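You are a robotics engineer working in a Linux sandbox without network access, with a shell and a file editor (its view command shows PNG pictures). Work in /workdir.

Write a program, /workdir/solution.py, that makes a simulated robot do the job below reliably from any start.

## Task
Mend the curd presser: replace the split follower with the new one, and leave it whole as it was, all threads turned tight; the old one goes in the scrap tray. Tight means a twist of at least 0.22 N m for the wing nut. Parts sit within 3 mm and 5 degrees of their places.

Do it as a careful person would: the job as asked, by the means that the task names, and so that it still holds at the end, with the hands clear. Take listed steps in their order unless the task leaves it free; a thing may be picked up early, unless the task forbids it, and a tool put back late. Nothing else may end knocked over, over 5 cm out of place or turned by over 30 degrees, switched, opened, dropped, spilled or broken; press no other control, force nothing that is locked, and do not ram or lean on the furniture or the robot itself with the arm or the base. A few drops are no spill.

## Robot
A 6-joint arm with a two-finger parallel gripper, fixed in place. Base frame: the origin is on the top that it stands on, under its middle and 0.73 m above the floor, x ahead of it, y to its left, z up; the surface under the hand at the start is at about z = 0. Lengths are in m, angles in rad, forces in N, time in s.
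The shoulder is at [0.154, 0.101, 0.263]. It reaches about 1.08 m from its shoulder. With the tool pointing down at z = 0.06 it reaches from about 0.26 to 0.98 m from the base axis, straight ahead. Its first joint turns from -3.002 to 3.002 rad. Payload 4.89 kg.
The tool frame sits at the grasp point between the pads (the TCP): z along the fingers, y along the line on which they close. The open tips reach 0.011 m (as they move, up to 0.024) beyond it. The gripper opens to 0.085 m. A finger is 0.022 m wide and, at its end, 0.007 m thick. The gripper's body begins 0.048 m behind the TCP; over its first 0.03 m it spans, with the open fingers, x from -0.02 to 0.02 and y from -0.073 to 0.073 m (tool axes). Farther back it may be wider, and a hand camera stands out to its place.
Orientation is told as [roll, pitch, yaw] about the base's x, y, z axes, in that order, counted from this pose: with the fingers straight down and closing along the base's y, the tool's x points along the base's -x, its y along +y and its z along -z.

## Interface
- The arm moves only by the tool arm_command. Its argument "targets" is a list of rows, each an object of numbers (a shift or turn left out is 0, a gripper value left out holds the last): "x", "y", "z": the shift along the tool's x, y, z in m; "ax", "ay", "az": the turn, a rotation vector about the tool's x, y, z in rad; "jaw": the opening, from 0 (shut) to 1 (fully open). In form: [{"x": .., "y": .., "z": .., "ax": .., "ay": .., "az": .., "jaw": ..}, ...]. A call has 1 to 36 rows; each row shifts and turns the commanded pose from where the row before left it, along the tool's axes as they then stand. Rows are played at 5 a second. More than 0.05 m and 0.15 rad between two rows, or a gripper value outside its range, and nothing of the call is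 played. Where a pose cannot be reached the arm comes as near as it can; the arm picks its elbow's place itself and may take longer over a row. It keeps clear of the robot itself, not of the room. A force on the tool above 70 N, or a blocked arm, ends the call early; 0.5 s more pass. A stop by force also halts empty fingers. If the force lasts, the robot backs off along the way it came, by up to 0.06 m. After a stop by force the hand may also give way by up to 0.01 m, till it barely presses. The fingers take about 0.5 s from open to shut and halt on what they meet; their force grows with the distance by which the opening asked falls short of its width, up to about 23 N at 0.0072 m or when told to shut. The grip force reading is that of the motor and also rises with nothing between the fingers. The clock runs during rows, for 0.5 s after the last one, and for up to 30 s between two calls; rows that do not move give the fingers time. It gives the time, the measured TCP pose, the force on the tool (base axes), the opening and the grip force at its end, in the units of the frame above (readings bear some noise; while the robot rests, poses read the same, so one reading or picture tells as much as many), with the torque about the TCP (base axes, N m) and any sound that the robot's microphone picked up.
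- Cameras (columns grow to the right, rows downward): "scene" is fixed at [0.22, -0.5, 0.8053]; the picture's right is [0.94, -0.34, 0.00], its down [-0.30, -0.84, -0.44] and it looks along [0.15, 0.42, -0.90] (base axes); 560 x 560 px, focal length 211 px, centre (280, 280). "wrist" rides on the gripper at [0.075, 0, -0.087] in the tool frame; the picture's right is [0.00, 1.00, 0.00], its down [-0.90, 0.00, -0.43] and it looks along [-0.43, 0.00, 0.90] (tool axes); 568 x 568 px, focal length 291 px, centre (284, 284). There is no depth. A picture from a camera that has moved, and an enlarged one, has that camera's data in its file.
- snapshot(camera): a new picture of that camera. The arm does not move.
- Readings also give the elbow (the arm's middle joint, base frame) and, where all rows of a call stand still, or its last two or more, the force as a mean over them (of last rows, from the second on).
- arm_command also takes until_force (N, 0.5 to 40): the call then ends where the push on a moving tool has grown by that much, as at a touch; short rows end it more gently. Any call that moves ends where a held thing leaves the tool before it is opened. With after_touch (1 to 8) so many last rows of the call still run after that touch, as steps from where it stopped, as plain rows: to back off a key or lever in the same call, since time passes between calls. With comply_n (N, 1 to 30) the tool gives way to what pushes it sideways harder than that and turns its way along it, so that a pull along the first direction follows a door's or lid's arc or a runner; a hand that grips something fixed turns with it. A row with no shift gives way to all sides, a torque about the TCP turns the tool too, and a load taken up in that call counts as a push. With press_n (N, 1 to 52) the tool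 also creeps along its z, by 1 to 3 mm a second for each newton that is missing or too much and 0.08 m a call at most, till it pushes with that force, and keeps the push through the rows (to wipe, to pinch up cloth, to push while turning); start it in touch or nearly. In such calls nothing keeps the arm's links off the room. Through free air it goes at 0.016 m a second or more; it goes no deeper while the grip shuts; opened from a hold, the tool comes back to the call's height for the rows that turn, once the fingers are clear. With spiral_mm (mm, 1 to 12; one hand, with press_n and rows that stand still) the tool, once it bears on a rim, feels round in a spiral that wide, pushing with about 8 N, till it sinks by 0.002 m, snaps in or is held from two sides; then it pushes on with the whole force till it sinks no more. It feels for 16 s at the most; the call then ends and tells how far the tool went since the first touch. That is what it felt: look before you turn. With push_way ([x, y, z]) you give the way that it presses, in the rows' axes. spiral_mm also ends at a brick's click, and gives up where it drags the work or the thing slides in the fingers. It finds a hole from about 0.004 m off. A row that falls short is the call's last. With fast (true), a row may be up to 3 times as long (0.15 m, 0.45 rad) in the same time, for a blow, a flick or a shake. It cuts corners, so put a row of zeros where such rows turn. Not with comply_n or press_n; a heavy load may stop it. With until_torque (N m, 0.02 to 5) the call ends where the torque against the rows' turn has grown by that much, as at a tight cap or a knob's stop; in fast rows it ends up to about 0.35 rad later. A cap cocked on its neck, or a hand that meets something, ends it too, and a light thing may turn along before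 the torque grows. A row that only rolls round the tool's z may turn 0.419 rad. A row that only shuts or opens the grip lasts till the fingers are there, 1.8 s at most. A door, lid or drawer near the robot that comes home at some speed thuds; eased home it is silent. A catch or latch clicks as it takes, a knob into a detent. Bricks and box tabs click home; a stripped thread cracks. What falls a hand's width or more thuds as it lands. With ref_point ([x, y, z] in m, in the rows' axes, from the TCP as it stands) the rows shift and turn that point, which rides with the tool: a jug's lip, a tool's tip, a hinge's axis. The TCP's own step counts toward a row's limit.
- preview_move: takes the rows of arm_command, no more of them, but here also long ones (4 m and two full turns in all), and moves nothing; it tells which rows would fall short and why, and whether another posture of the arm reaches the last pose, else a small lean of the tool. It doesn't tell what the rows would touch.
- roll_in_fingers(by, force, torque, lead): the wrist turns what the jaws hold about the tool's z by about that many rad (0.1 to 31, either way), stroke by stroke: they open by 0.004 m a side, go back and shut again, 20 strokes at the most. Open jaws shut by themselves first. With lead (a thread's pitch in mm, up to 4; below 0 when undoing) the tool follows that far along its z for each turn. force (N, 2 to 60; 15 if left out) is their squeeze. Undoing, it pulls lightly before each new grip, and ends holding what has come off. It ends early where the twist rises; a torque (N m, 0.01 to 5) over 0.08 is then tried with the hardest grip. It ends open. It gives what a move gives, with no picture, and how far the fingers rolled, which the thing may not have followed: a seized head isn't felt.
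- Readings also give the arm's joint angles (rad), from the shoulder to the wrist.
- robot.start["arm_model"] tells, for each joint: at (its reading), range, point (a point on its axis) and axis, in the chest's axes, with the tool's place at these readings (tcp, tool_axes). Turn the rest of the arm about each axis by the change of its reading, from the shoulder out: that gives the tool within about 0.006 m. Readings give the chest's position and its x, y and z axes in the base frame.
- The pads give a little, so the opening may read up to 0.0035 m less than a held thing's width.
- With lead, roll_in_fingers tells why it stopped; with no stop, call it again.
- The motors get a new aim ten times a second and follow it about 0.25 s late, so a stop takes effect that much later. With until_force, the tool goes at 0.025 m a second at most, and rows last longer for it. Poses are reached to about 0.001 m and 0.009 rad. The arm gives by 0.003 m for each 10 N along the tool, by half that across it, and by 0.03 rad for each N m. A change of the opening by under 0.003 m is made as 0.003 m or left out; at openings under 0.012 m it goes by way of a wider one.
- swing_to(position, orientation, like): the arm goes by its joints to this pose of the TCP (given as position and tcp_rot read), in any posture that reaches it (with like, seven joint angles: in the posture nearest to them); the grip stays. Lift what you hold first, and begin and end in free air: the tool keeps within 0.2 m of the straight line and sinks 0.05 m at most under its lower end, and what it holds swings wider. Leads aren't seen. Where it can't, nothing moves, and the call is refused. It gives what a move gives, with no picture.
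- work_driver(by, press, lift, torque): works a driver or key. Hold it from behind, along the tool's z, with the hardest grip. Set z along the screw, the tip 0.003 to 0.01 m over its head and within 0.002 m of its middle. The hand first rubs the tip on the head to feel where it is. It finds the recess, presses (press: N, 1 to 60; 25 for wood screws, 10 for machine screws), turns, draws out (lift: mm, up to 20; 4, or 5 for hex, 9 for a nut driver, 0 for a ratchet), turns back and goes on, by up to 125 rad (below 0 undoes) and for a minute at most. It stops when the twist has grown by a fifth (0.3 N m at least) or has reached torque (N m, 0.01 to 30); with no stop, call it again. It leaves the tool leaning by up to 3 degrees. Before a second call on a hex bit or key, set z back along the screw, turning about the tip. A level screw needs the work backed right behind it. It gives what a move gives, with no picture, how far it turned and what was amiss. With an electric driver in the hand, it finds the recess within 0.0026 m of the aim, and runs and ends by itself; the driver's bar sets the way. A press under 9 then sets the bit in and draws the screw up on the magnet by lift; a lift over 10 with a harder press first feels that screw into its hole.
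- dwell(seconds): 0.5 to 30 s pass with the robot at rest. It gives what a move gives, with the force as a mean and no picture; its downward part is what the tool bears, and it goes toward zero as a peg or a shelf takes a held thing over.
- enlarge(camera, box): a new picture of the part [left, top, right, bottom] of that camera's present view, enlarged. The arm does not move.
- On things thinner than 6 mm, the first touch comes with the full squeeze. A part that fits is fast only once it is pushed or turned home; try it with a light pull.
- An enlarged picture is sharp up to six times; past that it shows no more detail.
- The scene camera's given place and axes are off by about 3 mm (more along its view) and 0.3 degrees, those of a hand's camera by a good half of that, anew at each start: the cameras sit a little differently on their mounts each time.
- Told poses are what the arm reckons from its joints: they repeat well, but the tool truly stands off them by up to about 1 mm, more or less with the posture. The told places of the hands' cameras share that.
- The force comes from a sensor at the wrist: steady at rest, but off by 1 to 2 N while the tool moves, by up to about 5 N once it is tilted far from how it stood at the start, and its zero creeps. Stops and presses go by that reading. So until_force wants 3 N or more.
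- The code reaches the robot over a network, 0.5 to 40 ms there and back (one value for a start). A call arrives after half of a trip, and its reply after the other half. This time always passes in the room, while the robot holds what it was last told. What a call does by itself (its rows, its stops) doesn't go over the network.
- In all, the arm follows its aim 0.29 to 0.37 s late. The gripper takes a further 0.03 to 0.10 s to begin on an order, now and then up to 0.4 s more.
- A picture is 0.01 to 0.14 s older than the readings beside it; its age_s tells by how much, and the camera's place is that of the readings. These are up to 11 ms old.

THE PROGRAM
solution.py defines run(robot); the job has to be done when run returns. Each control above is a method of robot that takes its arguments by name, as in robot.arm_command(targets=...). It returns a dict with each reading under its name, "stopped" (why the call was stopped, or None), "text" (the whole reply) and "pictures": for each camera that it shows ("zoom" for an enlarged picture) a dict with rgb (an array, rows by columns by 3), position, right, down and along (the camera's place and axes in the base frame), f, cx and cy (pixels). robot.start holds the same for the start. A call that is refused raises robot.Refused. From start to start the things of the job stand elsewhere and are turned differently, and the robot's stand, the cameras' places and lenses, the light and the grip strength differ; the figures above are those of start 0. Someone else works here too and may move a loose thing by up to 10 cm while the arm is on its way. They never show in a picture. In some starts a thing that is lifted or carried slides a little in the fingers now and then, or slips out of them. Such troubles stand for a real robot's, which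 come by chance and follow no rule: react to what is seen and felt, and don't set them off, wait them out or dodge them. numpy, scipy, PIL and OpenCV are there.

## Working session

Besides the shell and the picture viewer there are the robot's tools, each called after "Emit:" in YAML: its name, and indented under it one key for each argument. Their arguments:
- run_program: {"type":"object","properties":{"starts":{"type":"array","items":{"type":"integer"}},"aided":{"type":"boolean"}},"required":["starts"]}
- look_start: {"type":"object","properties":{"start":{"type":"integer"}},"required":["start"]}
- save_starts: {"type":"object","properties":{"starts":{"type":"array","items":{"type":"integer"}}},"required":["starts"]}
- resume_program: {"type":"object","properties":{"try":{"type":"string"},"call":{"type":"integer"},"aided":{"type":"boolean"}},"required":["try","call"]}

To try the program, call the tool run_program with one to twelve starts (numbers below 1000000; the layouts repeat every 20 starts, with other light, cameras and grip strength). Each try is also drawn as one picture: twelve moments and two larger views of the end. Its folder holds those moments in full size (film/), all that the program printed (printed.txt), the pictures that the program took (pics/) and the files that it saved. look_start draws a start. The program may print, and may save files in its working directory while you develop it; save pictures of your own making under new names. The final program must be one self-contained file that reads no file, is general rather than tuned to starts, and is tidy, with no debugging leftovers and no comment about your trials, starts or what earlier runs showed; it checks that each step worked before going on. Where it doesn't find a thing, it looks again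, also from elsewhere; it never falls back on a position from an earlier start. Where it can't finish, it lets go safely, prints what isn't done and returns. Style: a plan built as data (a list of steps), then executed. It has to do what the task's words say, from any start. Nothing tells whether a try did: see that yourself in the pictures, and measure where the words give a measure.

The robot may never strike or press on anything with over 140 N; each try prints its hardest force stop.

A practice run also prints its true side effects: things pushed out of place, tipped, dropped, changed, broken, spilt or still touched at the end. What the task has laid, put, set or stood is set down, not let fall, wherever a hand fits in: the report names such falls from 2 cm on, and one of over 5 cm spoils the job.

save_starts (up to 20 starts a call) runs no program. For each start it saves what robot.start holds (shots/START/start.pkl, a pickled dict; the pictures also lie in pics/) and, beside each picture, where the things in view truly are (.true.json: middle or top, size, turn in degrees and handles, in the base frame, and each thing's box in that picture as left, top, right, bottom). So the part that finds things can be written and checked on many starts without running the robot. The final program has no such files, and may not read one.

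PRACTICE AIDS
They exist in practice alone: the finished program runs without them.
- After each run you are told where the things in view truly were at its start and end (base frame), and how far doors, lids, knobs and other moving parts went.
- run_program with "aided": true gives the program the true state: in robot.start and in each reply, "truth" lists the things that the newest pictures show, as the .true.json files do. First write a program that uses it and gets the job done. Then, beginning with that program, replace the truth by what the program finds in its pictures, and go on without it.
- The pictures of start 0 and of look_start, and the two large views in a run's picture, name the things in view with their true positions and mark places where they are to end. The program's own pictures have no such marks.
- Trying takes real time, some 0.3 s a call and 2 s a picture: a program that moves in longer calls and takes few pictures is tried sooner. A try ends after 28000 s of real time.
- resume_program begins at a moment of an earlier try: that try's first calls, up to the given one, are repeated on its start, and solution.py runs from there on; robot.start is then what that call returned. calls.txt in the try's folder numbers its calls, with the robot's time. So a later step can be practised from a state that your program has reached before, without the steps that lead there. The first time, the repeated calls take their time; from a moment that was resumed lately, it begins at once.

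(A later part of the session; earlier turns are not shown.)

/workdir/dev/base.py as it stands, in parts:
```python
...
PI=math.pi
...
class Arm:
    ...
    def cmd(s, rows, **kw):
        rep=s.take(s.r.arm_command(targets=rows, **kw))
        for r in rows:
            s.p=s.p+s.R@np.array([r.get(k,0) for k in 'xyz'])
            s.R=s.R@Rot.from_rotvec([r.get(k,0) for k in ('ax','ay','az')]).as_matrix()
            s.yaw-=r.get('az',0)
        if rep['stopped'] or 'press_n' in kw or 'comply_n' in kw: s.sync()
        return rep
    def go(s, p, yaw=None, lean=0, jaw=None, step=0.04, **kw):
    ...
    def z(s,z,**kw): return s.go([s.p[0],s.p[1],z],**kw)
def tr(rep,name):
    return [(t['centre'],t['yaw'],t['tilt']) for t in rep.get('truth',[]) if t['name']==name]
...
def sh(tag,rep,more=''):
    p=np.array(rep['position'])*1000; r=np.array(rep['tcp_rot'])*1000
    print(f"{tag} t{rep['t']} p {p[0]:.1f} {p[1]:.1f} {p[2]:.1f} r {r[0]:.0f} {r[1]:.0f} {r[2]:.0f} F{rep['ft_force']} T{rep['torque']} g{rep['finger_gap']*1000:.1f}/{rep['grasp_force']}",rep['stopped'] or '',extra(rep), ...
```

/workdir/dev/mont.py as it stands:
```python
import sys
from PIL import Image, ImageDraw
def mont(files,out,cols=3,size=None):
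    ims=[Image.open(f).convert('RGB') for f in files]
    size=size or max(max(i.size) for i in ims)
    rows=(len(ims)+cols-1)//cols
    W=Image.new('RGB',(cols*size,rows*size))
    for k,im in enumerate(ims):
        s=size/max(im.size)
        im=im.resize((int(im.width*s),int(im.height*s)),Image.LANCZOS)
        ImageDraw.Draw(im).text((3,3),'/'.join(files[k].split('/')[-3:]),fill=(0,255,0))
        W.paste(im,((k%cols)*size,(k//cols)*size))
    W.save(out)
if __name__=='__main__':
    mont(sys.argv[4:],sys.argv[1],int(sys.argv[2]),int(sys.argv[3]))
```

Emit:
resume_program:
  try: "runs/006_start5"
  call: 120
  aided: true

```text
start 5: the program ran to its end; ended at 342 s after 72 calls; force stops 0; side effects: cp nut is still touched; picture: runs/007_start5/film.png
truly, at the start (base frame, m): curd mould middle [0.3, -0.52, 0.062], turned -90.0 degrees; new follower middle [0.217, -0.822, 0.033], turned -50.0 degrees; cross bar middle [0.3, -0.52, 0.147], turned -90.0 degrees; wing nut middle [0.3, -0.435, 0.166], turned -90.0 degrees; wing nut middle [0.3, -0.605, 0.166], turned -90.0 degrees; split follower middle [0.3, -0.52, 0.105], turned -90.0 degrees; scrap top [0.405, -0.25, 0.004], turned -90.0 degrees; scrap tray middle [0.405, -0.25, 0.015], turned -90.0 degrees
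truly, at the end (base frame, m): curd mould middle [0.299, -0.521, 0.062], turned -90.0 degrees; new follower middle [0.298, -0.521, 0.105], turned 7.0 degrees; cross bar middle [0.3, -0.521, 0.147], turned -89.0 degrees; wing nut middle [0.299, -0.436, 0.185], turned 75.0 degrees; wing nut middle [0.131, -0.55, 0.011], turned 89.0 degrees; split follower middle [0.406, -0.251, 0.037], turned -90.0 degrees; scrap top [0.405, -0.25, 0.004], turned -90.0 degrees; scrap tray middle [0.405, -0.25, 0.015], turned -90.0 degrees
[([0.3, -0.52, 0.105], -90.0, 0)]
shut t261.2 p 299.8 -520.7 135.1 r 2 0 -4 F[-0.3, -0.3, -0.3] T[0.0, -0.04, 0.04] g36.0/39.9   
[([0.3, -0.521, 0.105], -90.0, 0)]
pull t264.3 p 299.9 -520.0 180.1 r 2 0 -4 F[-0.6, -0.8, -1.6] T[0.12, -0.09, 0.0] g36.0/39.7   
[([0.3, -0.521, 0.241], -90.0, 0)]
[([0.405, -0.25, 0.015], -90.0, 0)]
set t271.9 p 405.7 -250.6 67.2 r 0 0 -4 F[-0.2, -0.8, 0.4] T[0.13, -0.08, 0.04] g36.0/39.5 stopped in row 10: the force on the tool  
open t272.9 p 405.7 -250.6 67.1 r 0 0 -4 F[-0.3, -1.0, 0.2] T[0.15, -0.04, 0.02] g63.6/0.1   
[([0.406, -0.251, 0.037], -90.0, 0)]
[([0.3, -0.52, 0.062], -90.0, 0)]
[([0.217, -0.822, 0.033], -50.0, 0)]
shut t286.0 p 217.1 -822.2 63.7 r 0 -2 -1002 F[-0.6, -0.5, -0.1] T[0.08, -0.05, 0.02] g35.6/39.3   
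[([0.217, -0.822, 0.033], -50.0, 0)]
[([0.298, -0.521, 0.239], 7.0, 1)]
insert t296.5 p 299.4 -520.9 136.6 r -4 5 -3 F[0.1, -0.8, -1.0] T[0.12, 0.01, 0.02] g35.6/40.0 stopped in row 15: the force on the tool  
open t297.5 p 299.4 -520.9 136.3 r -4 5 -3 F[0.2, -0.6, 0.0] T[0.09, 0.02, 0.02] g63.6/0.1   
[([0.298, -0.521, 0.105], 7.0, 0)]
shut t309.9 p 38.5 -522.1 24.8 r 4 0 -1575 F[0.3, -0.7, -0.2] T[-0.05, 0.01, 0.04] g36.0/39.0   
[([0.039, -0.522, 0.009], -90.0, 0)]
[([0.3, -0.521, 0.194], -89.0, 0)]
insert t319.7 p 299.6 -521.1 163.0 r -6 2 -1567 F[-0.1, -0.6, 0.0] T[0.05, 0.0, 0.02] g36.0/39.2 stopped in row 18: the force on the tool  
open t320.9 p 299.6 -521.0 162.9 r -6 2 -1567 F[0.2, -0.4, -0.4] T[0.05, 0.03, 0.01] g64.0/0.1   
[([0.3, -0.521, 0.147], -89.0, 0)]
shut t331.0 p 130.3 -451.1 26.6 r -2 0 -1574 F[-0.2, -0.5, 0.2] T[0.1, -0.07, 0.01] g18.0/40.0   
[([0.13, -0.451, 0.011], -90.0, 0), ([0.131, -0.55, 0.011], 89.0, 0)]
[([0.299, -0.436, 0.199], 75.0, 1), ([0.131, -0.55, 0.011], 89.0, 0)]
insert t341.7 p 298.9 -435.2 200.9 r 8 -3 1304 F[1.1, -0.9, 0.4] T[0.13, 0.14, 0.03] g18.0/39.3 stopped in row 10: the force on the tool  
[([0.299, -0.436, 0.185], 75.0, 1), ([0.131, -0.55, 0.011], 89.0, 0)]
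```

```bash
cd /workdir; D=$(ls -d runs/* | tail -1); echo $D; head -c 900 $D/printed.txt;  P=$D/pics; tail -1 $D/calls.txt; python3 dev/mont.py /tmp/m.png 4 400 $(ls $P/*.png | tail -16)
```

```text
runs/007_start5
[([0.3, -0.52, 0.105], -90.0, 0)]
shut t261.2 p 299.8 -520.7 135.1 r 2 0 -4 F[-0.3, -0.3, -0.3] T[0.0, -0.04, 0.04] g36.0/39.9   
[([0.3, -0.521, 0.105], -90.0, 0)]
pull t264.3 p 299.9 -520.0 180.1 r 2 0 -4 F[-0.6, -0.8, -1.6] T[0.12, -0.09, 0.0] g36.0/39.7   
[([0.3, -0.521, 0.241], -90.0, 0)]
[([0.405, -0.25, 0.015], -90.0, 0)]
set t271.9 p 405.7 -250.6 67.2 r 0 0 -4 F[-0.2, -0.8, 0.4] T[0.13, -0.08, 0.04] g36.0/39.5 stopped in row 10: the force on the tool  
open t272.9 p 405.7 -250.6 67.1 r 0 0 -4 F[-0.3, -1.0, 0.2] T[0.15, -0.04, 0.02] g63.6/0.1   
[([0.406, -0.251, 0.037], -90.0, 0)]
[([0.3, -0.52, 0.062], -90.0, 0)]
[([0.217, -0.822, 0.033], -50.0, 0)]
shut t286.0 p 217.1 -822.2 63.7 r 0 -2 -1002 F[-0.6, -0.5, -0.1] T[0.08, -0.05, 0.02] g35.6/39.3   
[([0.217, -0.822, 0.033], -50.0, 0)]
[([0.298, -0.521, 0.239], 7.0, 1)]
insert t296.5 p 299.4 -520.9 136.6 r -4 5 -3 F[0.1, -0.8, -1192 341.7 s enlarge
```

View /tmp/m.png

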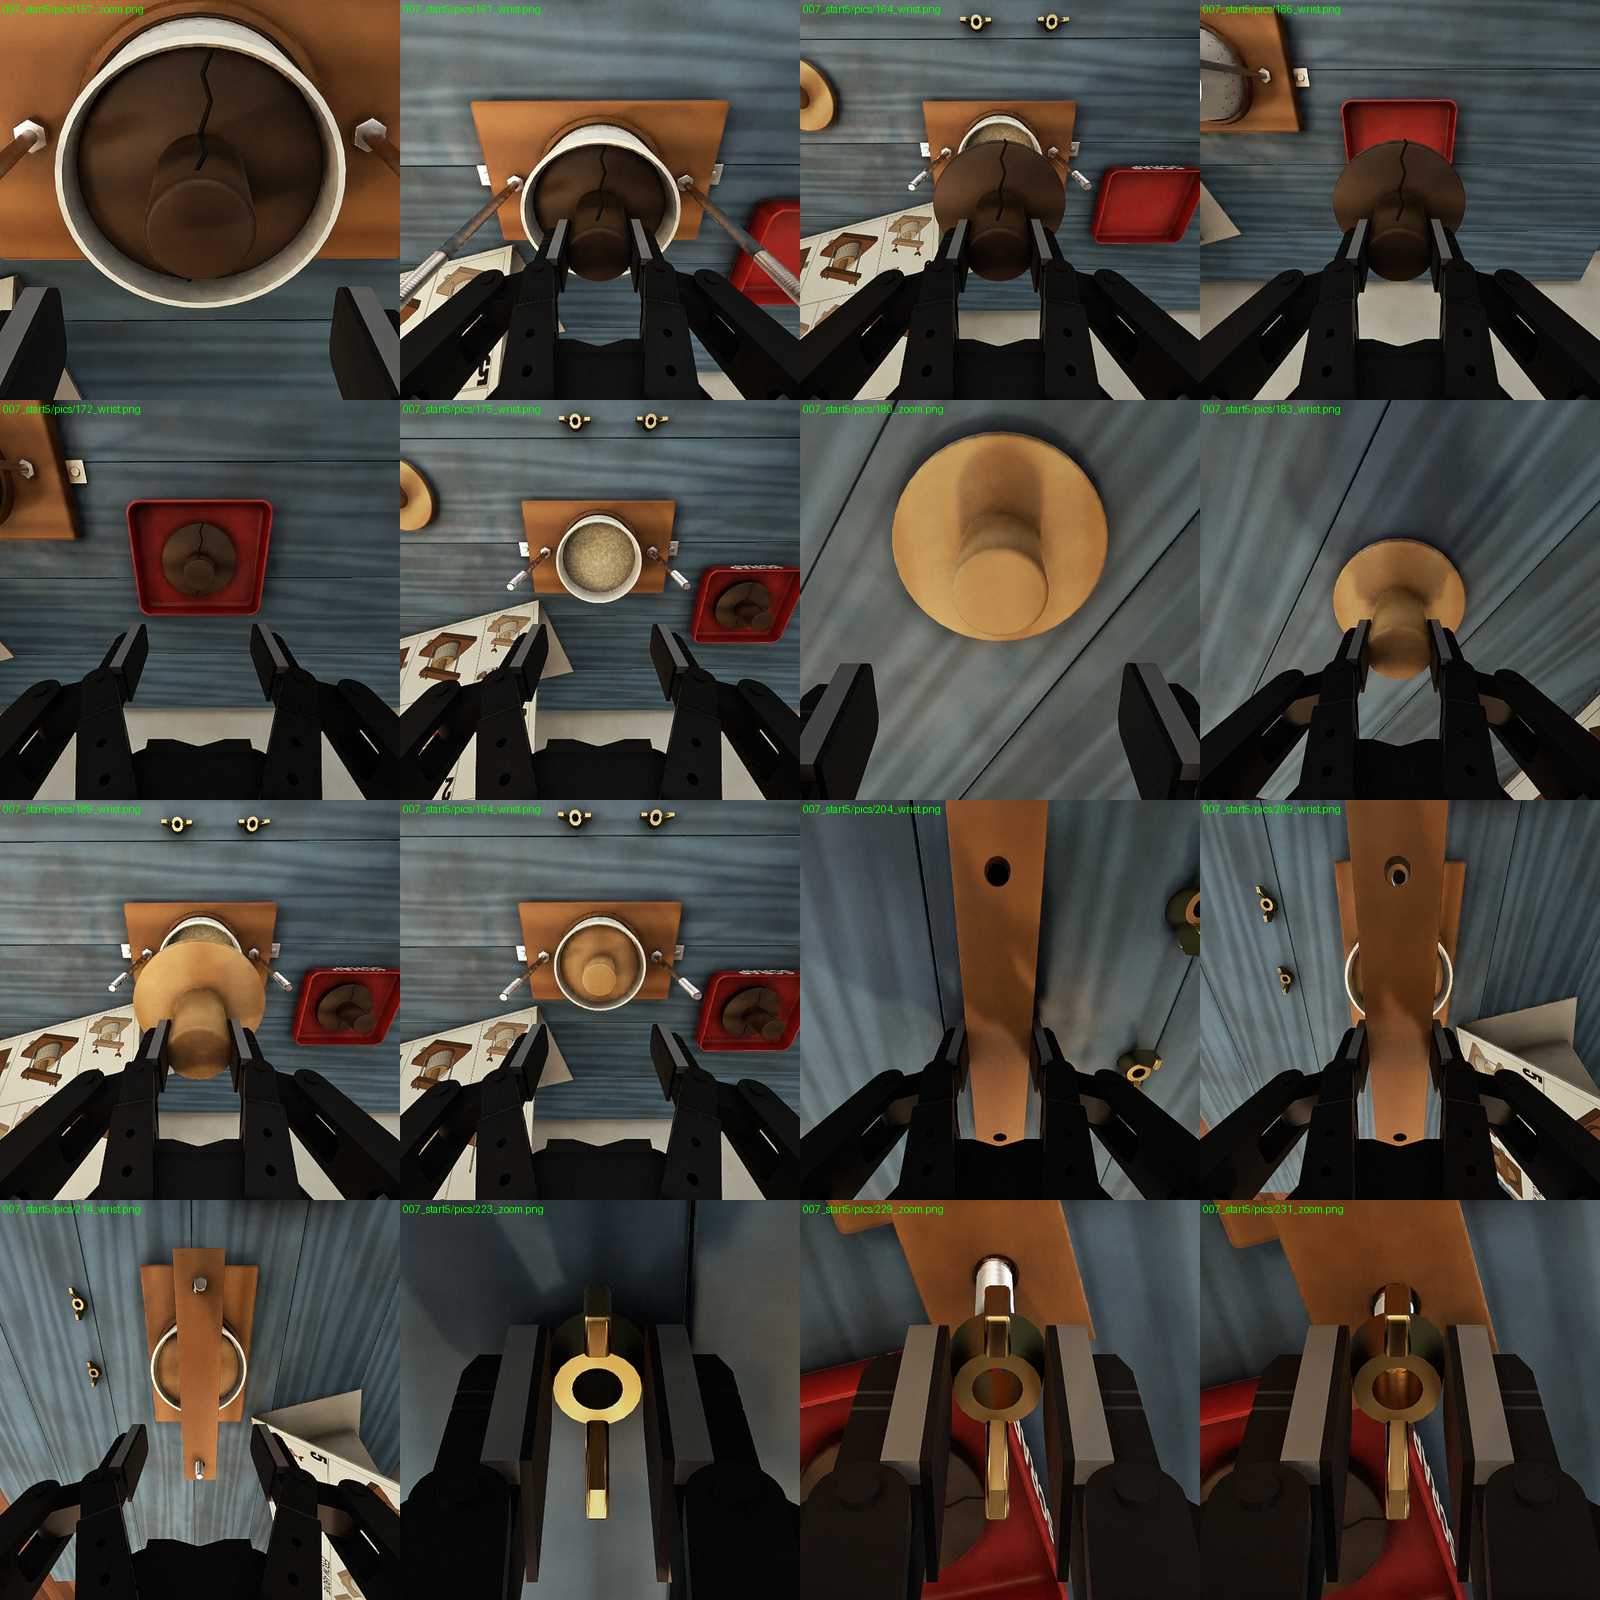

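```bash
cd /workdir; cat >> dev/base.py <<'EOF'
def s(tag,rep,more=''):
    st=rep['stopped']; r=dict(rep); r['stopped']=(st or '')[:50]; r['text']='\n'.join(l for l in rep['text'].split('\n') if 'commanded pose now' not in l); sh(tag,r,more)
EOF
cat dev/base.py > solution.py; cat >> solution.py <<'EOF'
def run(robot):
    a=Arm(robot)
    def zoom(name,box=[204,260,364,420]):
        r=robot.enlarge(camera='wrist', box=box); print(tr(r,name)[:1])
    n=np.array([0.2995,-0.435,0])
    rep=a.cmd([{'x':0}]*3,press_n=5,spiral_mm=3); sh('spiral',rep); zoom('wing nut')
    rep=a.cmd([{'z':0.002}]*8,until_force=5); s('down',rep); zoom('wing nut')
    a.go([n[0],n[1],a.p[2]],1.3)
    for k in range(16):
        rep=a.cmd([{'jaw':0}]+[{'az':PI/8,'z':0.000625/8}]*8,until_torque=0.12)
        s('stroke',rep)
        if k in (0,3,10,11,12): zoom('wing nut')
        if rep['stopped']: break
        a.cmd([{'jaw':0.6}]+[{'az':-PI/8}]*8)
    print(rep['stopped'])
    zoom('wing nut')
    for k in range(14):
        rep=a.cmd([{'az':0.04},{'x':0},{'x':0}]); s('tight',rep)
        if rep['torque'][2]>0.5: break
    zoom('wing nut')
    s('open',a.cmd([{'jaw':0.6}])); zoom('wing nut')
    a.z(0.23)
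EOF
```

```text
(no output)
```

Emit:
resume_program:
  try: "runs/007_start5"
  call: 192
  aided: true

```text
start 5: the program ran to its end; ended at 441 s after 51 calls; force stops 1, the hardest at 70 N; side effects: none; picture: runs/008_start5/film.png
truly, at the start (base frame, m): curd mould middle [0.3, -0.52, 0.062], turned -90.0 degrees; new follower middle [0.217, -0.822, 0.033], turned -50.0 degrees; cross bar middle [0.3, -0.52, 0.147], turned -90.0 degrees; wing nut middle [0.3, -0.435, 0.166], turned -90.0 degrees; wing nut middle [0.3, -0.605, 0.166], turned -90.0 degrees; split follower middle [0.3, -0.52, 0.105], turned -90.0 degrees; scrap top [0.405, -0.25, 0.004], turned -90.0 degrees; scrap tray middle [0.405, -0.25, 0.015], turned -90.0 degrees
truly, at the end (base frame, m): curd mould middle [0.3, -0.52, 0.062], turned -90.0 degrees; new follower middle [0.222, -0.833, 0.033], turned -66.0 degrees; cross bar middle [0.3, -0.52, 0.108], turned -90.0 degrees; wing nut middle [0.3, -0.435, 0.166], turned 81.0 degrees; wing nut middle [0.131, -0.55, 0.011], turned 89.0 degrees; split follower middle [0.406, -0.251, 0.037], turned -88.0 degrees; scrap top [0.405, -0.25, 0.004], turned -90.0 degrees; scrap tray middle [0.405, -0.25, 0.015], turned -90.0 degrees
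0.1, 0.4] T[0.02, 0.01, -0.05] g17.6/39.6 stopped in row 9: the torque grew by the amount as stops so far: 1, the hardest at 70 N | stopped in row 9: the torque grew by the amount asked; the commanded pose is now the measured one 
[([0.3, -0.435, 0.166], 100.0, 0)]
stopped in row 9: the torque grew by the amount asked; the commanded pose is now the measured one
[([0.3, -0.435, 0.166], 100.0, 0)]
tight t422.6 p 299.4 -434.5 178.0 r 0 2 -1644 F[0.6, -0.6, 0.4] T[0.08, 0.06, 0.02] g17.6/40.0  stops so far: 1, the hardest at 70 N 
tight t423.9 p 299.5 -434.5 178.0 r 0 2 -1688 F[0.5, -0.6, 0.2] T[0.08, 0.09, -0.04] g17.2/40.1  stops so far: 1, the hardest at 70 N 
tight t425.1 p 299.5 -434.5 178.0 r -2 2 -1728 F[0.5, -0.3, -0.3] T[0.04, 0.07, 0.01] g16.8/39.8  stops so far: 1, the hardest at 70 N 
tight t426.2 p 299.5 -434.5 178.0 r -2 0 -1765 F[-0.1, -1.0, 0.2] T[0.15, -0.02, 0.07] g16.8/39.9  stops so far: 1, the hardest at 70 N 
tight t427.4 p 299.4 -434.4 177.7 r -2 0 -1803 F[0.4, -0.6, -0.2] T[0.06, 0.04, 0.07] g16.8/40.5  stops so far: 1, the hardest at 70 N 
tight t428.6 p 299.5 -434.4 177.7 r -2 0 -1840 F[0.3, -1.0, -0.4] T[0.14, 0.04, 0.09] g16.8/40.1  stops so far: 1, the hardest at 70 N 
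tight t429.9 p 299.5 -434.4 177.7 r -1 0 -1881 F[0.5, -0.9, 0.1] T[0.12, 0.04, 0.11] g16.8/39.9  stops so far: 1, the hardest at 70 N 
tight t431.1 p 299.5 -434.4 177.7 r -2 0 -1925 F[0.9, -0.7, 0.3] T[0.11, 0.12, 0.15] g16.4/40.1  stops so far: 1, the hardest at 70 N 
tight t432.3 p 299.5 -434.4 177.7 r -2 0 -1960 F[0.2, -0.4, -0.3] T[0.06, 0.03, 0.19] g16.4/39.9  stops so far: 1, the hardest at 70 N 
tight t433.5 p 299.6 -434.4 177.7 r -2 0 -1999 F[0.6, -1.5, 0.4] T[0.2, 0.07, 0.2] g16.8/39.5  stops so far: 1, the hardest at 70 N 
tight t434.7 p 299.6 -434.4 177.7 r -3 0 -2037 F[0.5, -0.7, -0.3] T[0.1, 0.06, 0.2] g16.8/39.7  stops so far: 1, the hardest at 70 N 
tight t435.9 p 299.6 -434.3 177.7 r -3 0 -2075 F[-0.1, -0.6, 0.1] T[0.09, -0.02, 0.2] g16.8/39.7  stops so far: 1, the hardest at 70 N 
tight t437.1 p 299.7 -434.3 177.7 r -3 0 -2119 F[-0.2, -0.4, -0.5] T[0.04, -0.04, 0.27] g16.8/40.4  stops so far: 1, the hardest at 70 N 
tight t438.3 p 299.7 -434.3 177.6 r -3 0 -2156 F[-0.1, -0.5, -0.2] T[0.07, -0.01, 0.26] g16.8/40.2  stops so far: 1, the hardest at 70 N 
[([0.3, -0.435, 0.166], 81.0, 0)]
open t439.5 p 299.7 -434.3 177.6 r -3 0 -2164 F[0.1, -0.5, -0.4] T[0.08, 0.03, 0.04] g50.8/0.1  stops so far: 1, the hardest at 70 N 
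[([0.3, -0.435, 0.166], 81.0, 0)]
```

```bash
cd /workdir; D=$(ls -d runs/* | tail -1); echo $D; head -c 2500 $D/printed.txt
```

```text
runs/008_start5
spiral t350.6 p 300.5 -432.0 187.0 r 7 7 1302 F[-0.1, -1.1, 0.6] T[0.11, -0.07, 0.03] g18.0/39.6 stopped in row 3: it sank and bears again, or is held from two sides; the commanded pose is now the measured one the tool went since the first touch: [0.0001, 0.0041, -0.0108] | stops so far: 1, the hardest at 70 N | stopped in row 3: it sank and bears again, or is held from two sides; the commanded pose is now the measured one 
[([0.3, -0.435, 0.174], 74.0, 0)]
down t351.7 p 300.5 -432.0 187.0 r 7 7 1302 F[-0.2, -1.0, 0.3] T[0.12, -0.1, 0.03] g18.0/39.7 stopped in row 3: the force on the tool changed by stops so far: 1, the hardest at 70 N 
[([0.3, -0.435, 0.174], 74.0, 0)]
stroke t355.7 p 298.8 -437.3 186.5 r 0 -7 -1840 F[-1.6, -6.2, -0.8] T[0.02, 0.08, 0.04] g18.0/39.9  stops so far: 1, the hardest at 70 N 
[([0.3, -0.435, 0.173], -105.0, 0)]
stroke t361.4 p 299.6 -434.6 185.8 r 1 4 -1848 F[0.6, 1.9, 0.7] T[0.25, 0.07, 0.06] g18.0/39.8  stops so far: 1, the hardest at 70 N 
stroke t367.8 p 299.5 -434.7 184.8 r 4 2 -1841 F[-0.1, -0.6, 0.0] T[0.09, -0.04, 0.07] g18.0/39.8  stops so far: 1, the hardest at 70 N 
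stroke t373.2 p 299.5 -434.9 184.1 r 0 1 -1846 F[-0.5, -0.3, 3.5] T[0.14, -0.03, 0.05] g18.0/39.6  stops so far: 1, the hardest at 70 N 
[([0.3, -0.435, 0.171], 74.0, 0)]
stroke t379.6 p 299.6 -434.7 183.2 r 2 0 -1845 F[-0.4, -0.3, -0.1] T[0.03, -0.06, 0.03] g18.0/36.8  stops so far: 1, the hardest at 70 N 
stroke t385.0 p 299.6 -434.6 182.2 r 0 2 -1842 F[0.7, 0.0, 0.1] T[0.01, 0.08, 0.06] g18.0/39.8  stops so far: 1, the hardest at 70 N 
stroke t390.8 p 299.5 -434.8 181.9 r 2 0 -1842 F[0.0, -0.6, -0.1] T[0.07, -0.02, 0.06] g18.0/39.8  stops so far: 1, the hardest at 70 N 
stroke t397.2 p 299.6 -434.8 181.0 r 0 2 -1841 F[0.2, -0.4, -0.4] T[0.05, 0.02, 0.05] g18.0/39.8  stops so far: 1, the hardest at 70 N 
stroke t403.4 p 299.5 -434.7 180.2 r 2 0 -1850 F[0.5, -0.6, 2.2] T[0.1, 0.09, 0.06] g18.0/39.8  stops so far: 1, the hardest at 70 N 
stroke t409.2 p 299.5 -435.1 179.3 r 0 3 -1841 F[0.1, -0.1, -0.4] T[0.01, 0.01, 0.04] g18.0/39.9  stops so far: 1, the hardest at 70 N 
stroke t415.6 p 299.3 -435.0 178.5 r 2 2 -1843 F[0.3, -0.8, 0.4] T[0.09, 0.06, 0.04] g18.0/39.6  stops so far: 1, the hardest at 70 N 
[([0.3, -0.435, 0.167], -106.0, 0)]
stroke t421.4 p 299.4 -434.6 178.1 r 0 2 -1609 F[0.2, 0.1, 0.4] T[0.02, 0.01, -0.05] g17.6/39.6 stopped in row 9: the torque grew by the amount as stops so far: 1, the hardest at 70 N | stopped in row 9: the torque grew
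```

View /workdir/runs/008_start5/film.png

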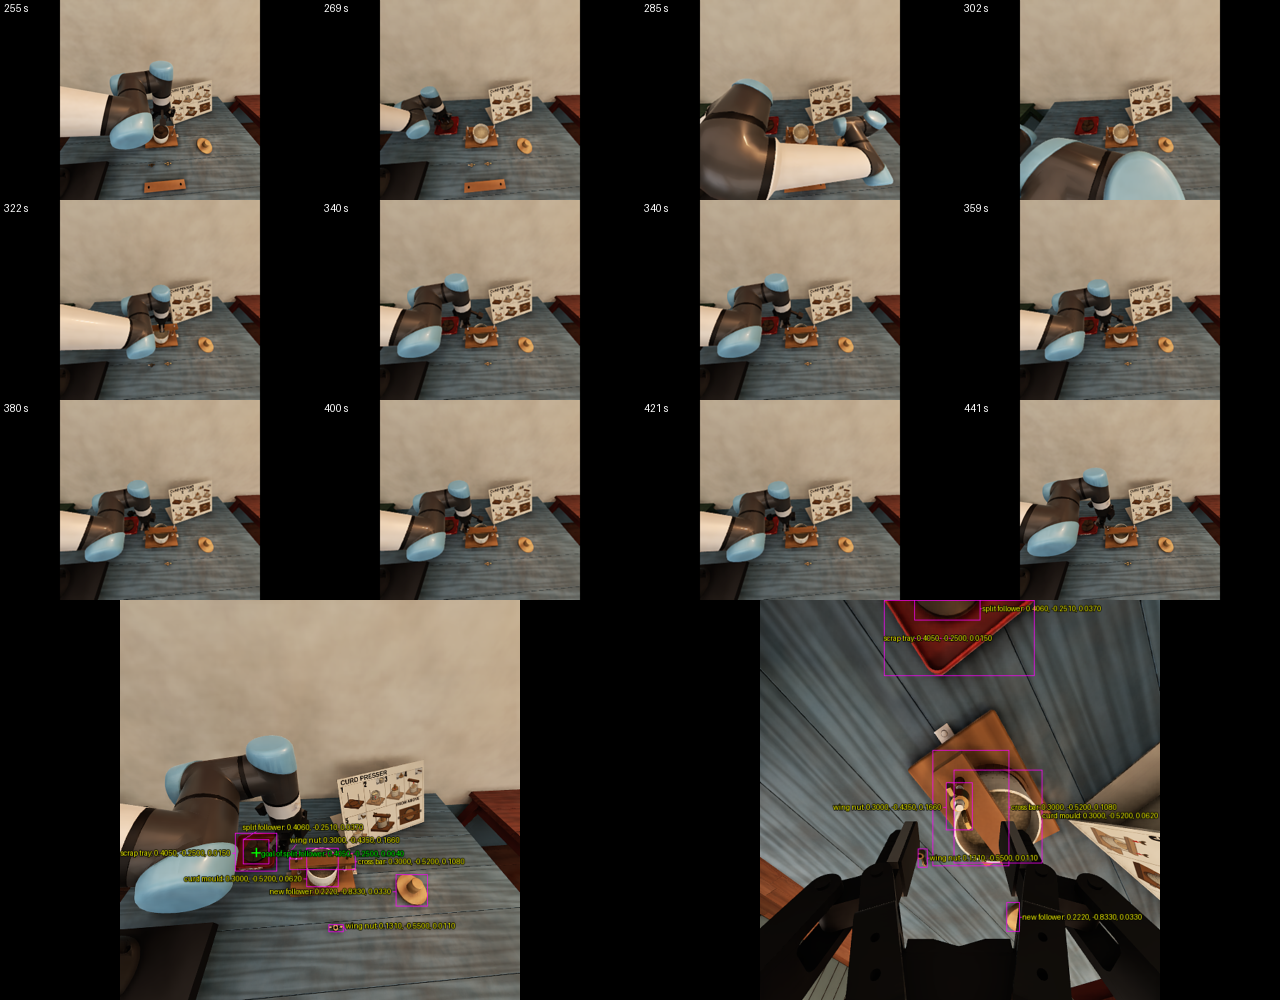

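```bash
cd /workdir; paste runs/007_start5/calls.txt runs/008_start5/calls.txt | sed -n '58,66p;116,124p;140,156p'; ls runs/008_start5/pics | head -5; ls runs/008_start5/pics | wc -l
```

```text
58 118.2 s arm_command	58 118.2 s arm_command
59 121.4 s arm_command	59 121.4 s arm_command
60 124.2 s arm_command	60 124.2 s arm_command
61 127.4 s arm_command	61 127.4 s arm_command
62 127.5 s enlarge	62 127.5 s enlarge
63 130.3 s arm_command	63 130.3 s arm_command
64 131.5 s arm_command	64 131.5 s arm_command
65 132.7 s arm_command	65 132.7 s arm_command
66 135.1 s arm_command	66 135.1 s arm_command
116 250.5 s arm_command	116 250.5 s arm_command
117 250.6 s snapshot	117 250.6 s snapshot
118 252.0 s arm_command	118 252.0 s arm_command
119 255.0 s arm_command	119 255.0 s arm_command
120 255.0 s snapshot	120 255.0 s snapshot
121 256.0 s arm_command	121 256.0 s arm_command
122 256.8 s arm_command	122 256.8 s arm_command
123 257.6 s arm_command	123 257.6 s arm_command
124 257.6 s enlarge	124 257.6 s enlarge
140 277.6 s snapshot	140 277.6 s snapshot
141 279.8 s arm_command	141 279.8 s arm_command
142 281.2 s arm_command	142 281.2 s arm_command
143 282.0 s arm_command	143 282.0 s arm_command
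144 282.8 s arm_command	144 282.8 s arm_command
145 282.8 s enlarge	145 282.8 s enlarge
146 285.0 s arm_command	146 285.0 s arm_command
147 286.0 s arm_command	147 286.0 s arm_command
148 286.1 s snapshot	148 286.1 s snapshot
149 287.9 s arm_command	149 287.8 s arm_command
150 290.1 s arm_command	150 290.1 s arm_command
151 290.9 s arm_command	151 290.9 s arm_command
152 291.7 s arm_command	152 291.7 s arm_command
153 291.7 s snapshot	153 291.7 s snapshot
154 292.9 s arm_command	154 292.9 s arm_command
155 296.5 s arm_command	155 296.9 s arm_command
156 297.5 s arm_command	156 298.1 s arm_command
232_zoom.json
232_zoom.png
234_zoom.json
234_zoom.png
236_zoom.json
20
```

```bash
cd /workdir; cat dev/base.py > solution.py; cat >> solution.py <<'EOF'
def run(robot):
    a=Arm(robot); log=[]
    T={t['name']:t for t in robot.start['truth']}
    def keep(tag,r):
        p=list(r['pictures'].values())[0]
        log.append(dict(tag=tag,pic=p,pos=a.last['position'],rot=a.last['tcp_rot'],gap=a.last['finger_gap'],truth=r['truth']))
    def still(): a.cmd([{'x':0}])
    def snap(tag): still(); keep(tag,robot.snapshot(camera='wrist'))
    def zoom(tag,pt,rad):
        still()
        q=a.mR.T@(pt-a.mp)-[0.075,0,-0.087]; d=q@[-0.43,0,0.903]
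        u=284+291*q[1]/d; v=284+291*(q@[-0.903,0,-0.43])/d; h=max(48,291*rad/d)
        u=np.clip(u,h,568-h); v=np.clip(v,h,568-h)
        keep(tag,robot.enlarge(camera='wrist',box=[int(u-h),int(v-h),int(u-h)+int(2*h),int(v-h)+int(2*h)]))
    c=np.array(T['cross bar']['centre'])*[1,1,0]; psi=math.radians(T['cross bar']['yaw'])
    u=np.array([math.cos(psi),math.sin(psi),0]); v=np.array([-u[1],u[0],0])
    f=np.array(T['new follower']['centre'])*[1,1,0]
    a.z(0.40); a.go(c+[0,0,0.40],psi+PI/2); snap('high')
    for k in range(4):
        a.go(c+[0,0,0.26],psi+PI/2-k*PI/2); snap('cal')
    n=c-0.085*u
    a.go(n+[0,0,0.215],psi,jaw=0.6); zoom('nutA',n+[0,0,0.166],0.032)
    n=c+0.085*u
    a.go(n+[0,0,0.215],psi); zoom('nutB',n+[0,0,0.166],0.032)
    a.go(f+[0,0,0.215],psi,jaw=0.8); snap('follower')
    a.z(0.10); zoom('follower',f+[0,0,0.03],0.07)
    a.z(0.25); t=np.array(T['scrap']['top'])*[1,1,0]
    a.go(t+[0,0,0.25],psi+PI/2); snap('tray')
    if abs(c[0]-0.3)<1e-3 and abs(c[1]+0.52)<1e-3 and abs(f[0]-0.217)<1e-3:
        n=c-0.085*u
        a.go(n-0.07*v+[0,0,0.26],psi+PI/2,lean=-1.0,jaw=1); a.go(n-0.04*v+[0,0,0.215],psi+PI/2,lean=-1.0); zoom('side',n+[0,0,0.166],0.03); snap('side')
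        a.go(n-0.07*v+[0,0,0.30],psi+PI/2,lean=-1.0)
    pickle.dump(log,open('views.pkl','wb'))
EOF
```

```text
(no output)
```

Emit:
run_program:
  starts: [5,0,2,6,13,17]
  aided: true

```text
start 5: the program ran to its end; ended at 45 s after 39 calls; force stops 0; side effects: none; picture: runs/009_start5/film.png
truly, at the start (base frame, m): curd mould middle [0.3, -0.52, 0.062], turned -90.0 degrees; new follower middle [0.217, -0.822, 0.033], turned -50.0 degrees; cross bar middle [0.3, -0.52, 0.147], turned -90.0 degrees; wing nut middle [0.3, -0.435, 0.166], turned -90.0 degrees; wing nut middle [0.3, -0.605, 0.166], turned -90.0 degrees; split follower middle [0.3, -0.52, 0.105], turned -90.0 degrees; scrap top [0.405, -0.25, 0.004], turned -90.0 degrees; scrap tray middle [0.405, -0.25, 0.015], turned -90.0 degrees
truly, at the end (base frame, m): curd mould middle [0.3, -0.52, 0.062], turned -90.0 degrees; new follower middle [0.217, -0.822, 0.033], turned -50.0 degrees; cross bar middle [0.3, -0.52, 0.147], turned -90.0 degrees; wing nut middle [0.3, -0.435, 0.166], turned -90.0 degrees; wing nut middle [0.3, -0.605, 0.166], turned -90.0 degrees; split follower middle [0.3, -0.52, 0.105], turned -90.0 degrees; scrap top [0.405, -0.25, 0.004], turned -90.0 degrees; scrap tray middle [0.405, -0.25, 0.015], turned -90.0 degrees

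start 0: the program ran to its end; ended at 37 s after 32 calls; force stops 0; side effects: none; picture: runs/009_start0/film.png
truly, at the start (base frame, m): curd mould middle [0.3, -0.42, 0.062], turned -90.0 degrees; new follower middle [0.135, -0.546, 0.033], turned -158.0 degrees; cross bar middle [0.3, -0.42, 0.147], turned -90.0 degrees; wing nut middle [0.3, -0.335, 0.166], turned -90.0 degrees; wing nut middle [0.3, -0.505, 0.166], turned -90.0 degrees; split follower middle [0.3, -0.42, 0.105], turned -90.0 degrees; scrap top [0.405, -0.15, 0.004], turned -90.0 degrees
truly, at the end (base frame, m): curd mould middle [0.3, -0.42, 0.062], turned -90.0 degrees; new follower middle [0.135, -0.546, 0.033], turned -158.0 degrees; cross bar middle [0.3, -0.42, 0.147], turned -90.0 degrees; wing nut middle [0.3, -0.335, 0.166], turned -90.0 degrees; wing nut middle [0.3, -0.505, 0.166], turned -90.0 degrees; split follower middle [0.3, -0.42, 0.105], turned -90.0 degrees; scrap top [0.405, -0.15, 0.004], turned -90.0 degrees; scrap tray middle [0.405, -0.15, 0.015], turned -90.0 degrees

start 2: the program ran to its end; ended at 37 s after 32 calls; force stops 0; side effects: none; picture: runs/009_start2/film.png
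truly, at the start (base frame, m): curd mould middle [0.2, -0.57, 0.062], turned -90.0 degrees; new follower middle [0.178, -0.83, 0.033], turned 125.0 degrees; cross bar middle [0.2, -0.57, 0.147], turned -90.0 degrees; wing nut middle [0.2, -0.485, 0.166], turned -90.0 degrees; wing nut middle [0.2, -0.655, 0.166], turned -90.0 degrees; split follower middle [0.2, -0.57, 0.105], turned -90.0 degrees; scrap top [0.305, -0.3, 0.004], turned -90.0 degrees; scrap tray middle [0.305, -0.3, 0.015], turned -90.0 degrees
truly, at the end (base frame, m): curd mould middle [0.2, -0.57, 0.062], turned -90.0 degrees; new follower middle [0.178, -0.83, 0.033], turned 125.0 degrees; cross bar middle [0.2, -0.57, 0.147], turned -90.0 degrees; wing nut middle [0.2, -0.485, 0.166], turned -90.0 degrees; wing nut middle [0.2, -0.655, 0.166], turned -90.0 degrees; split follower middle [0.2, -0.57, 0.105], turned -90.0 degrees; scrap top [0.305, -0.3, 0.004], turned -90.0 degrees; scrap tray middle [0.305, -0.3, 0.015], turned -90.0 degrees

start 6: the program ran to its end; ended at 39 s after 32 calls; force stops 0; side effects: none; picture: runs/009_start6/film.png
truly, at the start (base frame, m): curd mould middle [0.57, 0.2, 0.062], turned 0.0 degrees; new follower middle [0.811, 0.202, 0.033], turned -72.0 degrees; cross bar middle [0.57, 0.2, 0.147], turned 0.0 degrees; wing nut middle [0.485, 0.2, 0.166], turned 0.0 degrees; wing nut middle [0.655, 0.2, 0.166], turned 0.0 degrees; split follower middle [0.57, 0.2, 0.105], turned 0.0 degrees; scrap top [0.3, 0.305, 0.004], turned 0.0 degrees
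truly, at the end (base frame, m): curd mould middle [0.57, 0.2, 0.062], turned 0.0 degrees; new follower middle [0.811, 0.202, 0.033], turned -72.0 degrees; cross bar middle [0.57, 0.2, 0.147], turned 0.0 degrees; split follower middle [0.57, 0.2, 0.105], turned 0.0 degrees; scrap top [0.3, 0.305, 0.004], turned 0.0 degrees; scrap tray middle [0.3, 0.305, 0.015], turned 0.0 degrees

start 13: the program ran to its end; ended at 37 s after 32 calls; force stops 0; side effects: none; picture: runs/009_start13/film.png
truly, at the start (base frame, m): curd mould middle [0.25, -0.57, 0.062], turned -90.0 degrees; new follower middle [0.195, -0.875, 0.033], turned -162.0 degrees; cross bar middle [0.25, -0.57, 0.147], turned -90.0 degrees; wing nut middle [0.25, -0.485, 0.166], turned -90.0 degrees; wing nut middle [0.25, -0.655, 0.166], turned -90.0 degrees; split follower middle [0.25, -0.57, 0.105], turned -90.0 degrees; scrap top [0.355, -0.3, 0.004], turned -90.0 degrees; scrap tray middle [0.355, -0.3, 0.015], turned -90.0 degrees
truly, at the end (base frame, m): curd mould middle [0.25, -0.57, 0.062], turned -90.0 degrees; new follower middle [0.195, -0.875, 0.033], turned -162.0 degrees; cross bar middle [0.25, -0.57, 0.147], turned -90.0 degrees; wing nut middle [0.25, -0.485, 0.166], turned -90.0 degrees; wing nut middle [0.25, -0.655, 0.166], turned -90.0 degrees; split follower middle [0.25, -0.57, 0.105], turned -90.0 degrees; scrap top [0.355, -0.3, 0.004], turned -90.0 degrees; scrap tray middle [0.355, -0.3, 0.015], turned -90.0 degrees

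start 17: the program ran to its end; ended at 28 s after 32 calls; force stops 0; side effects: none; picture: runs/009_start17/film.png
truly, at the start (base frame, m): curd mould middle [0.2, -0.57, 0.062], turned -90.0 degrees; new follower middle [0.152, -0.817, 0.033], turned -51.0 degrees; cross bar middle [0.2, -0.57, 0.147], turned -90.0 degrees; wing nut middle [0.2, -0.485, 0.166], turned -90.0 degrees; wing nut middle [0.2, -0.655, 0.166], turned -90.0 degrees; split follower middle [0.2, -0.57, 0.105], turned -90.0 degrees; scrap top [0.305, -0.3, 0.004], turned -90.0 degrees
truly, at the end (base frame, m): curd mould middle [0.2, -0.57, 0.062], turned -90.0 degrees; new follower middle [0.152, -0.817, 0.033], turned -51.0 degrees; cross bar middle [0.2, -0.57, 0.147], turned -90.0 degrees; wing nut middle [0.2, -0.485, 0.166], turned -90.0 degrees; wing nut middle [0.2, -0.655, 0.166], turned -90.0 degrees; split follower middle [0.2, -0.57, 0.105], turned -90.0 degrees; scrap top [0.305, -0.3, 0.004], turned -90.0 degrees
```

```bash
cd /workdir; ls runs; ls runs/009*; python3 dev/mont.py /tmp/m.png 4 460 $(ls runs/009*/pics/*.png | tail -12)
```

```text
002_start1
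003_start5
004_start5
005_start5
006_start5
007_start5
008_start5
009_start0
009_start13
009_start17
009_start2
009_start5
009_start6
runs/009_start0:
calls.txt
film
film.png
pics
printed.txt
solution.py
views.pkl

runs/009_start13:
calls.txt
film
film.png
pics
printed.txt
solution.py
views.pkl

runs/009_start17:
calls.txt
film
film.png
pics
printed.txt
solution.py
views.pkl

runs/009_start2:
calls.txt
film
film.png
pics
printed.txt
solution.py
views.pkl

runs/009_start5:
calls.txt
film
film.png
pics
printed.txt
solution.py
views.pkl

runs/009_start6:
calls.txt
film
film.png
pics
printed.txt
solution.py
views.pkl
```

View /tmp/m.png

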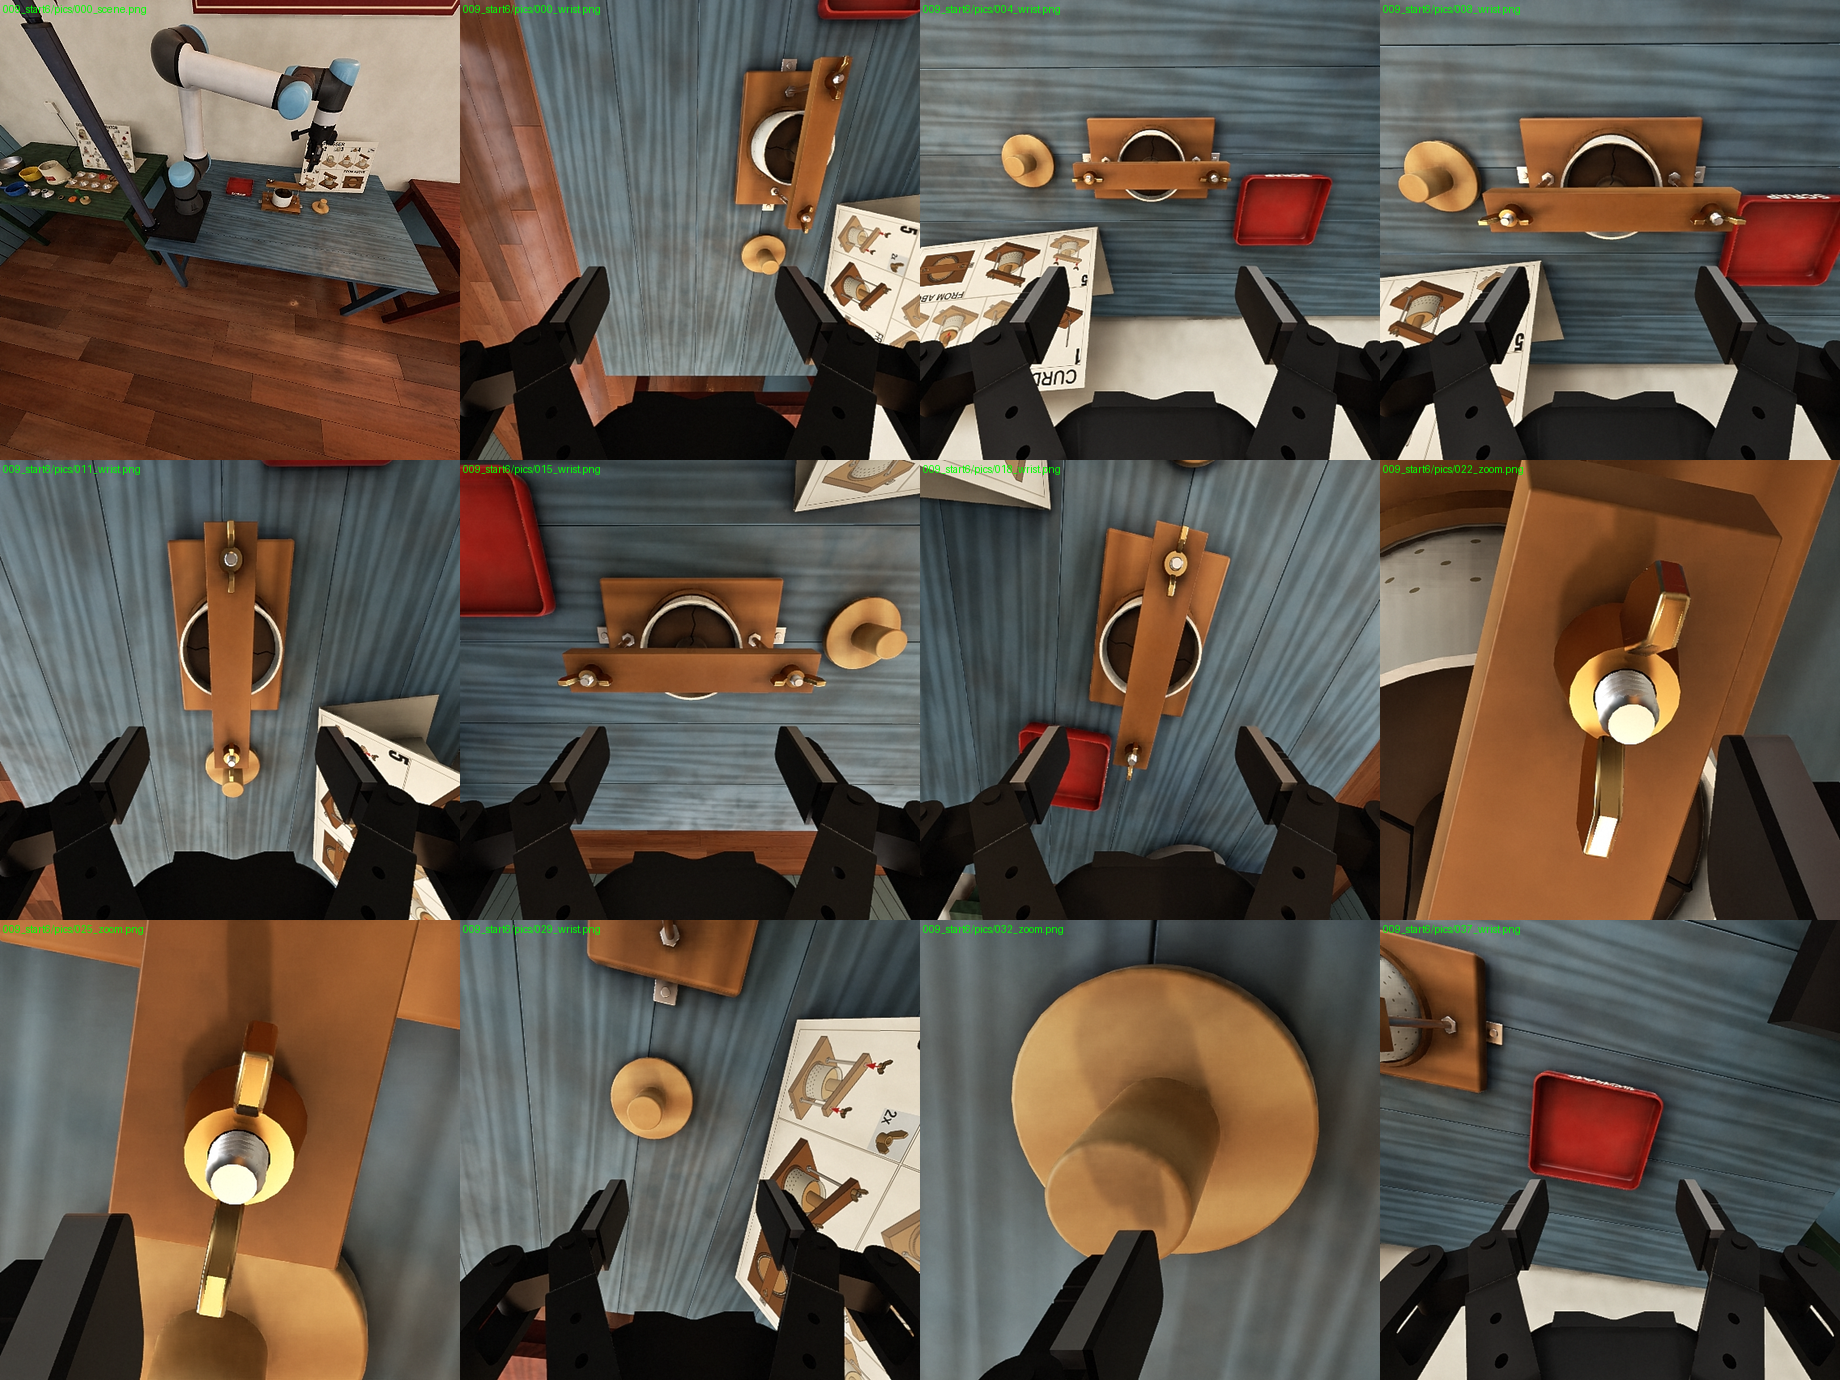

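```bash
cd /workdir; python3 - <<'EOF'
import pickle, numpy as np, cv2
L=pickle.load(open('runs/009_start5/views.pkl','rb'))
e=[x for x in L if x['tag']=='side'][0]; p=e['pic']
print({k:v for k,v in p.items() if k!='rgb'}, e['pos'], e['rot'])
# rectify onto the vertical plane through the wings' near face
ys,zs=np.meshgrid(np.arange(-30,30,0.05),np.arange(30,-10,-0.05))
P=np.stack([np.full(ys.shape,0.298),-0.435-ys/1000,0.156+zs/1000],-1)-p['position']
d=P@p['along']; u=p['cx']+p['f']*(P@p['right'])/d-0.5; v=p['cy']+p['f']*(P@p['down'])/d-0.5
im=cv2.remap(p['rgb'],u.astype('f4'),v.astype('f4'),cv2.INTER_CUBIC)
for k in range(0,1200,100): cv2.line(im,(k,0),(k,800),(0,255,0),1); cv2.putText(im,str(k//20-30),(k+2,12),0,0.4,(255,255,0))
for k in range(0,800,100): cv2.line(im,(0,k),(1200,k),(0,255,0),1); cv2.putText(im,str(30-k//20),(2,k+12),0,0.4,(255,255,0))
cv2.imwrite('/tmp/m.png',im[...,::-1])
EOF
```

```text
{'position': array([ 0.1278, -0.4791,  0.1965]), 'right': array([-2.725e-01,  9.622e-01,  6.000e-04]), 'down': array([0.1161, 0.0322, 0.9927]), 'along': array([ 0.9551,  0.2706, -0.1205]), 'f': 1704.0, 'cx': 322.1, 'cy': 368.9, 'age_s': 0.023} [0.2376, -0.4489, 0.2134] [-0.002, -1.004, 0.278]
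```

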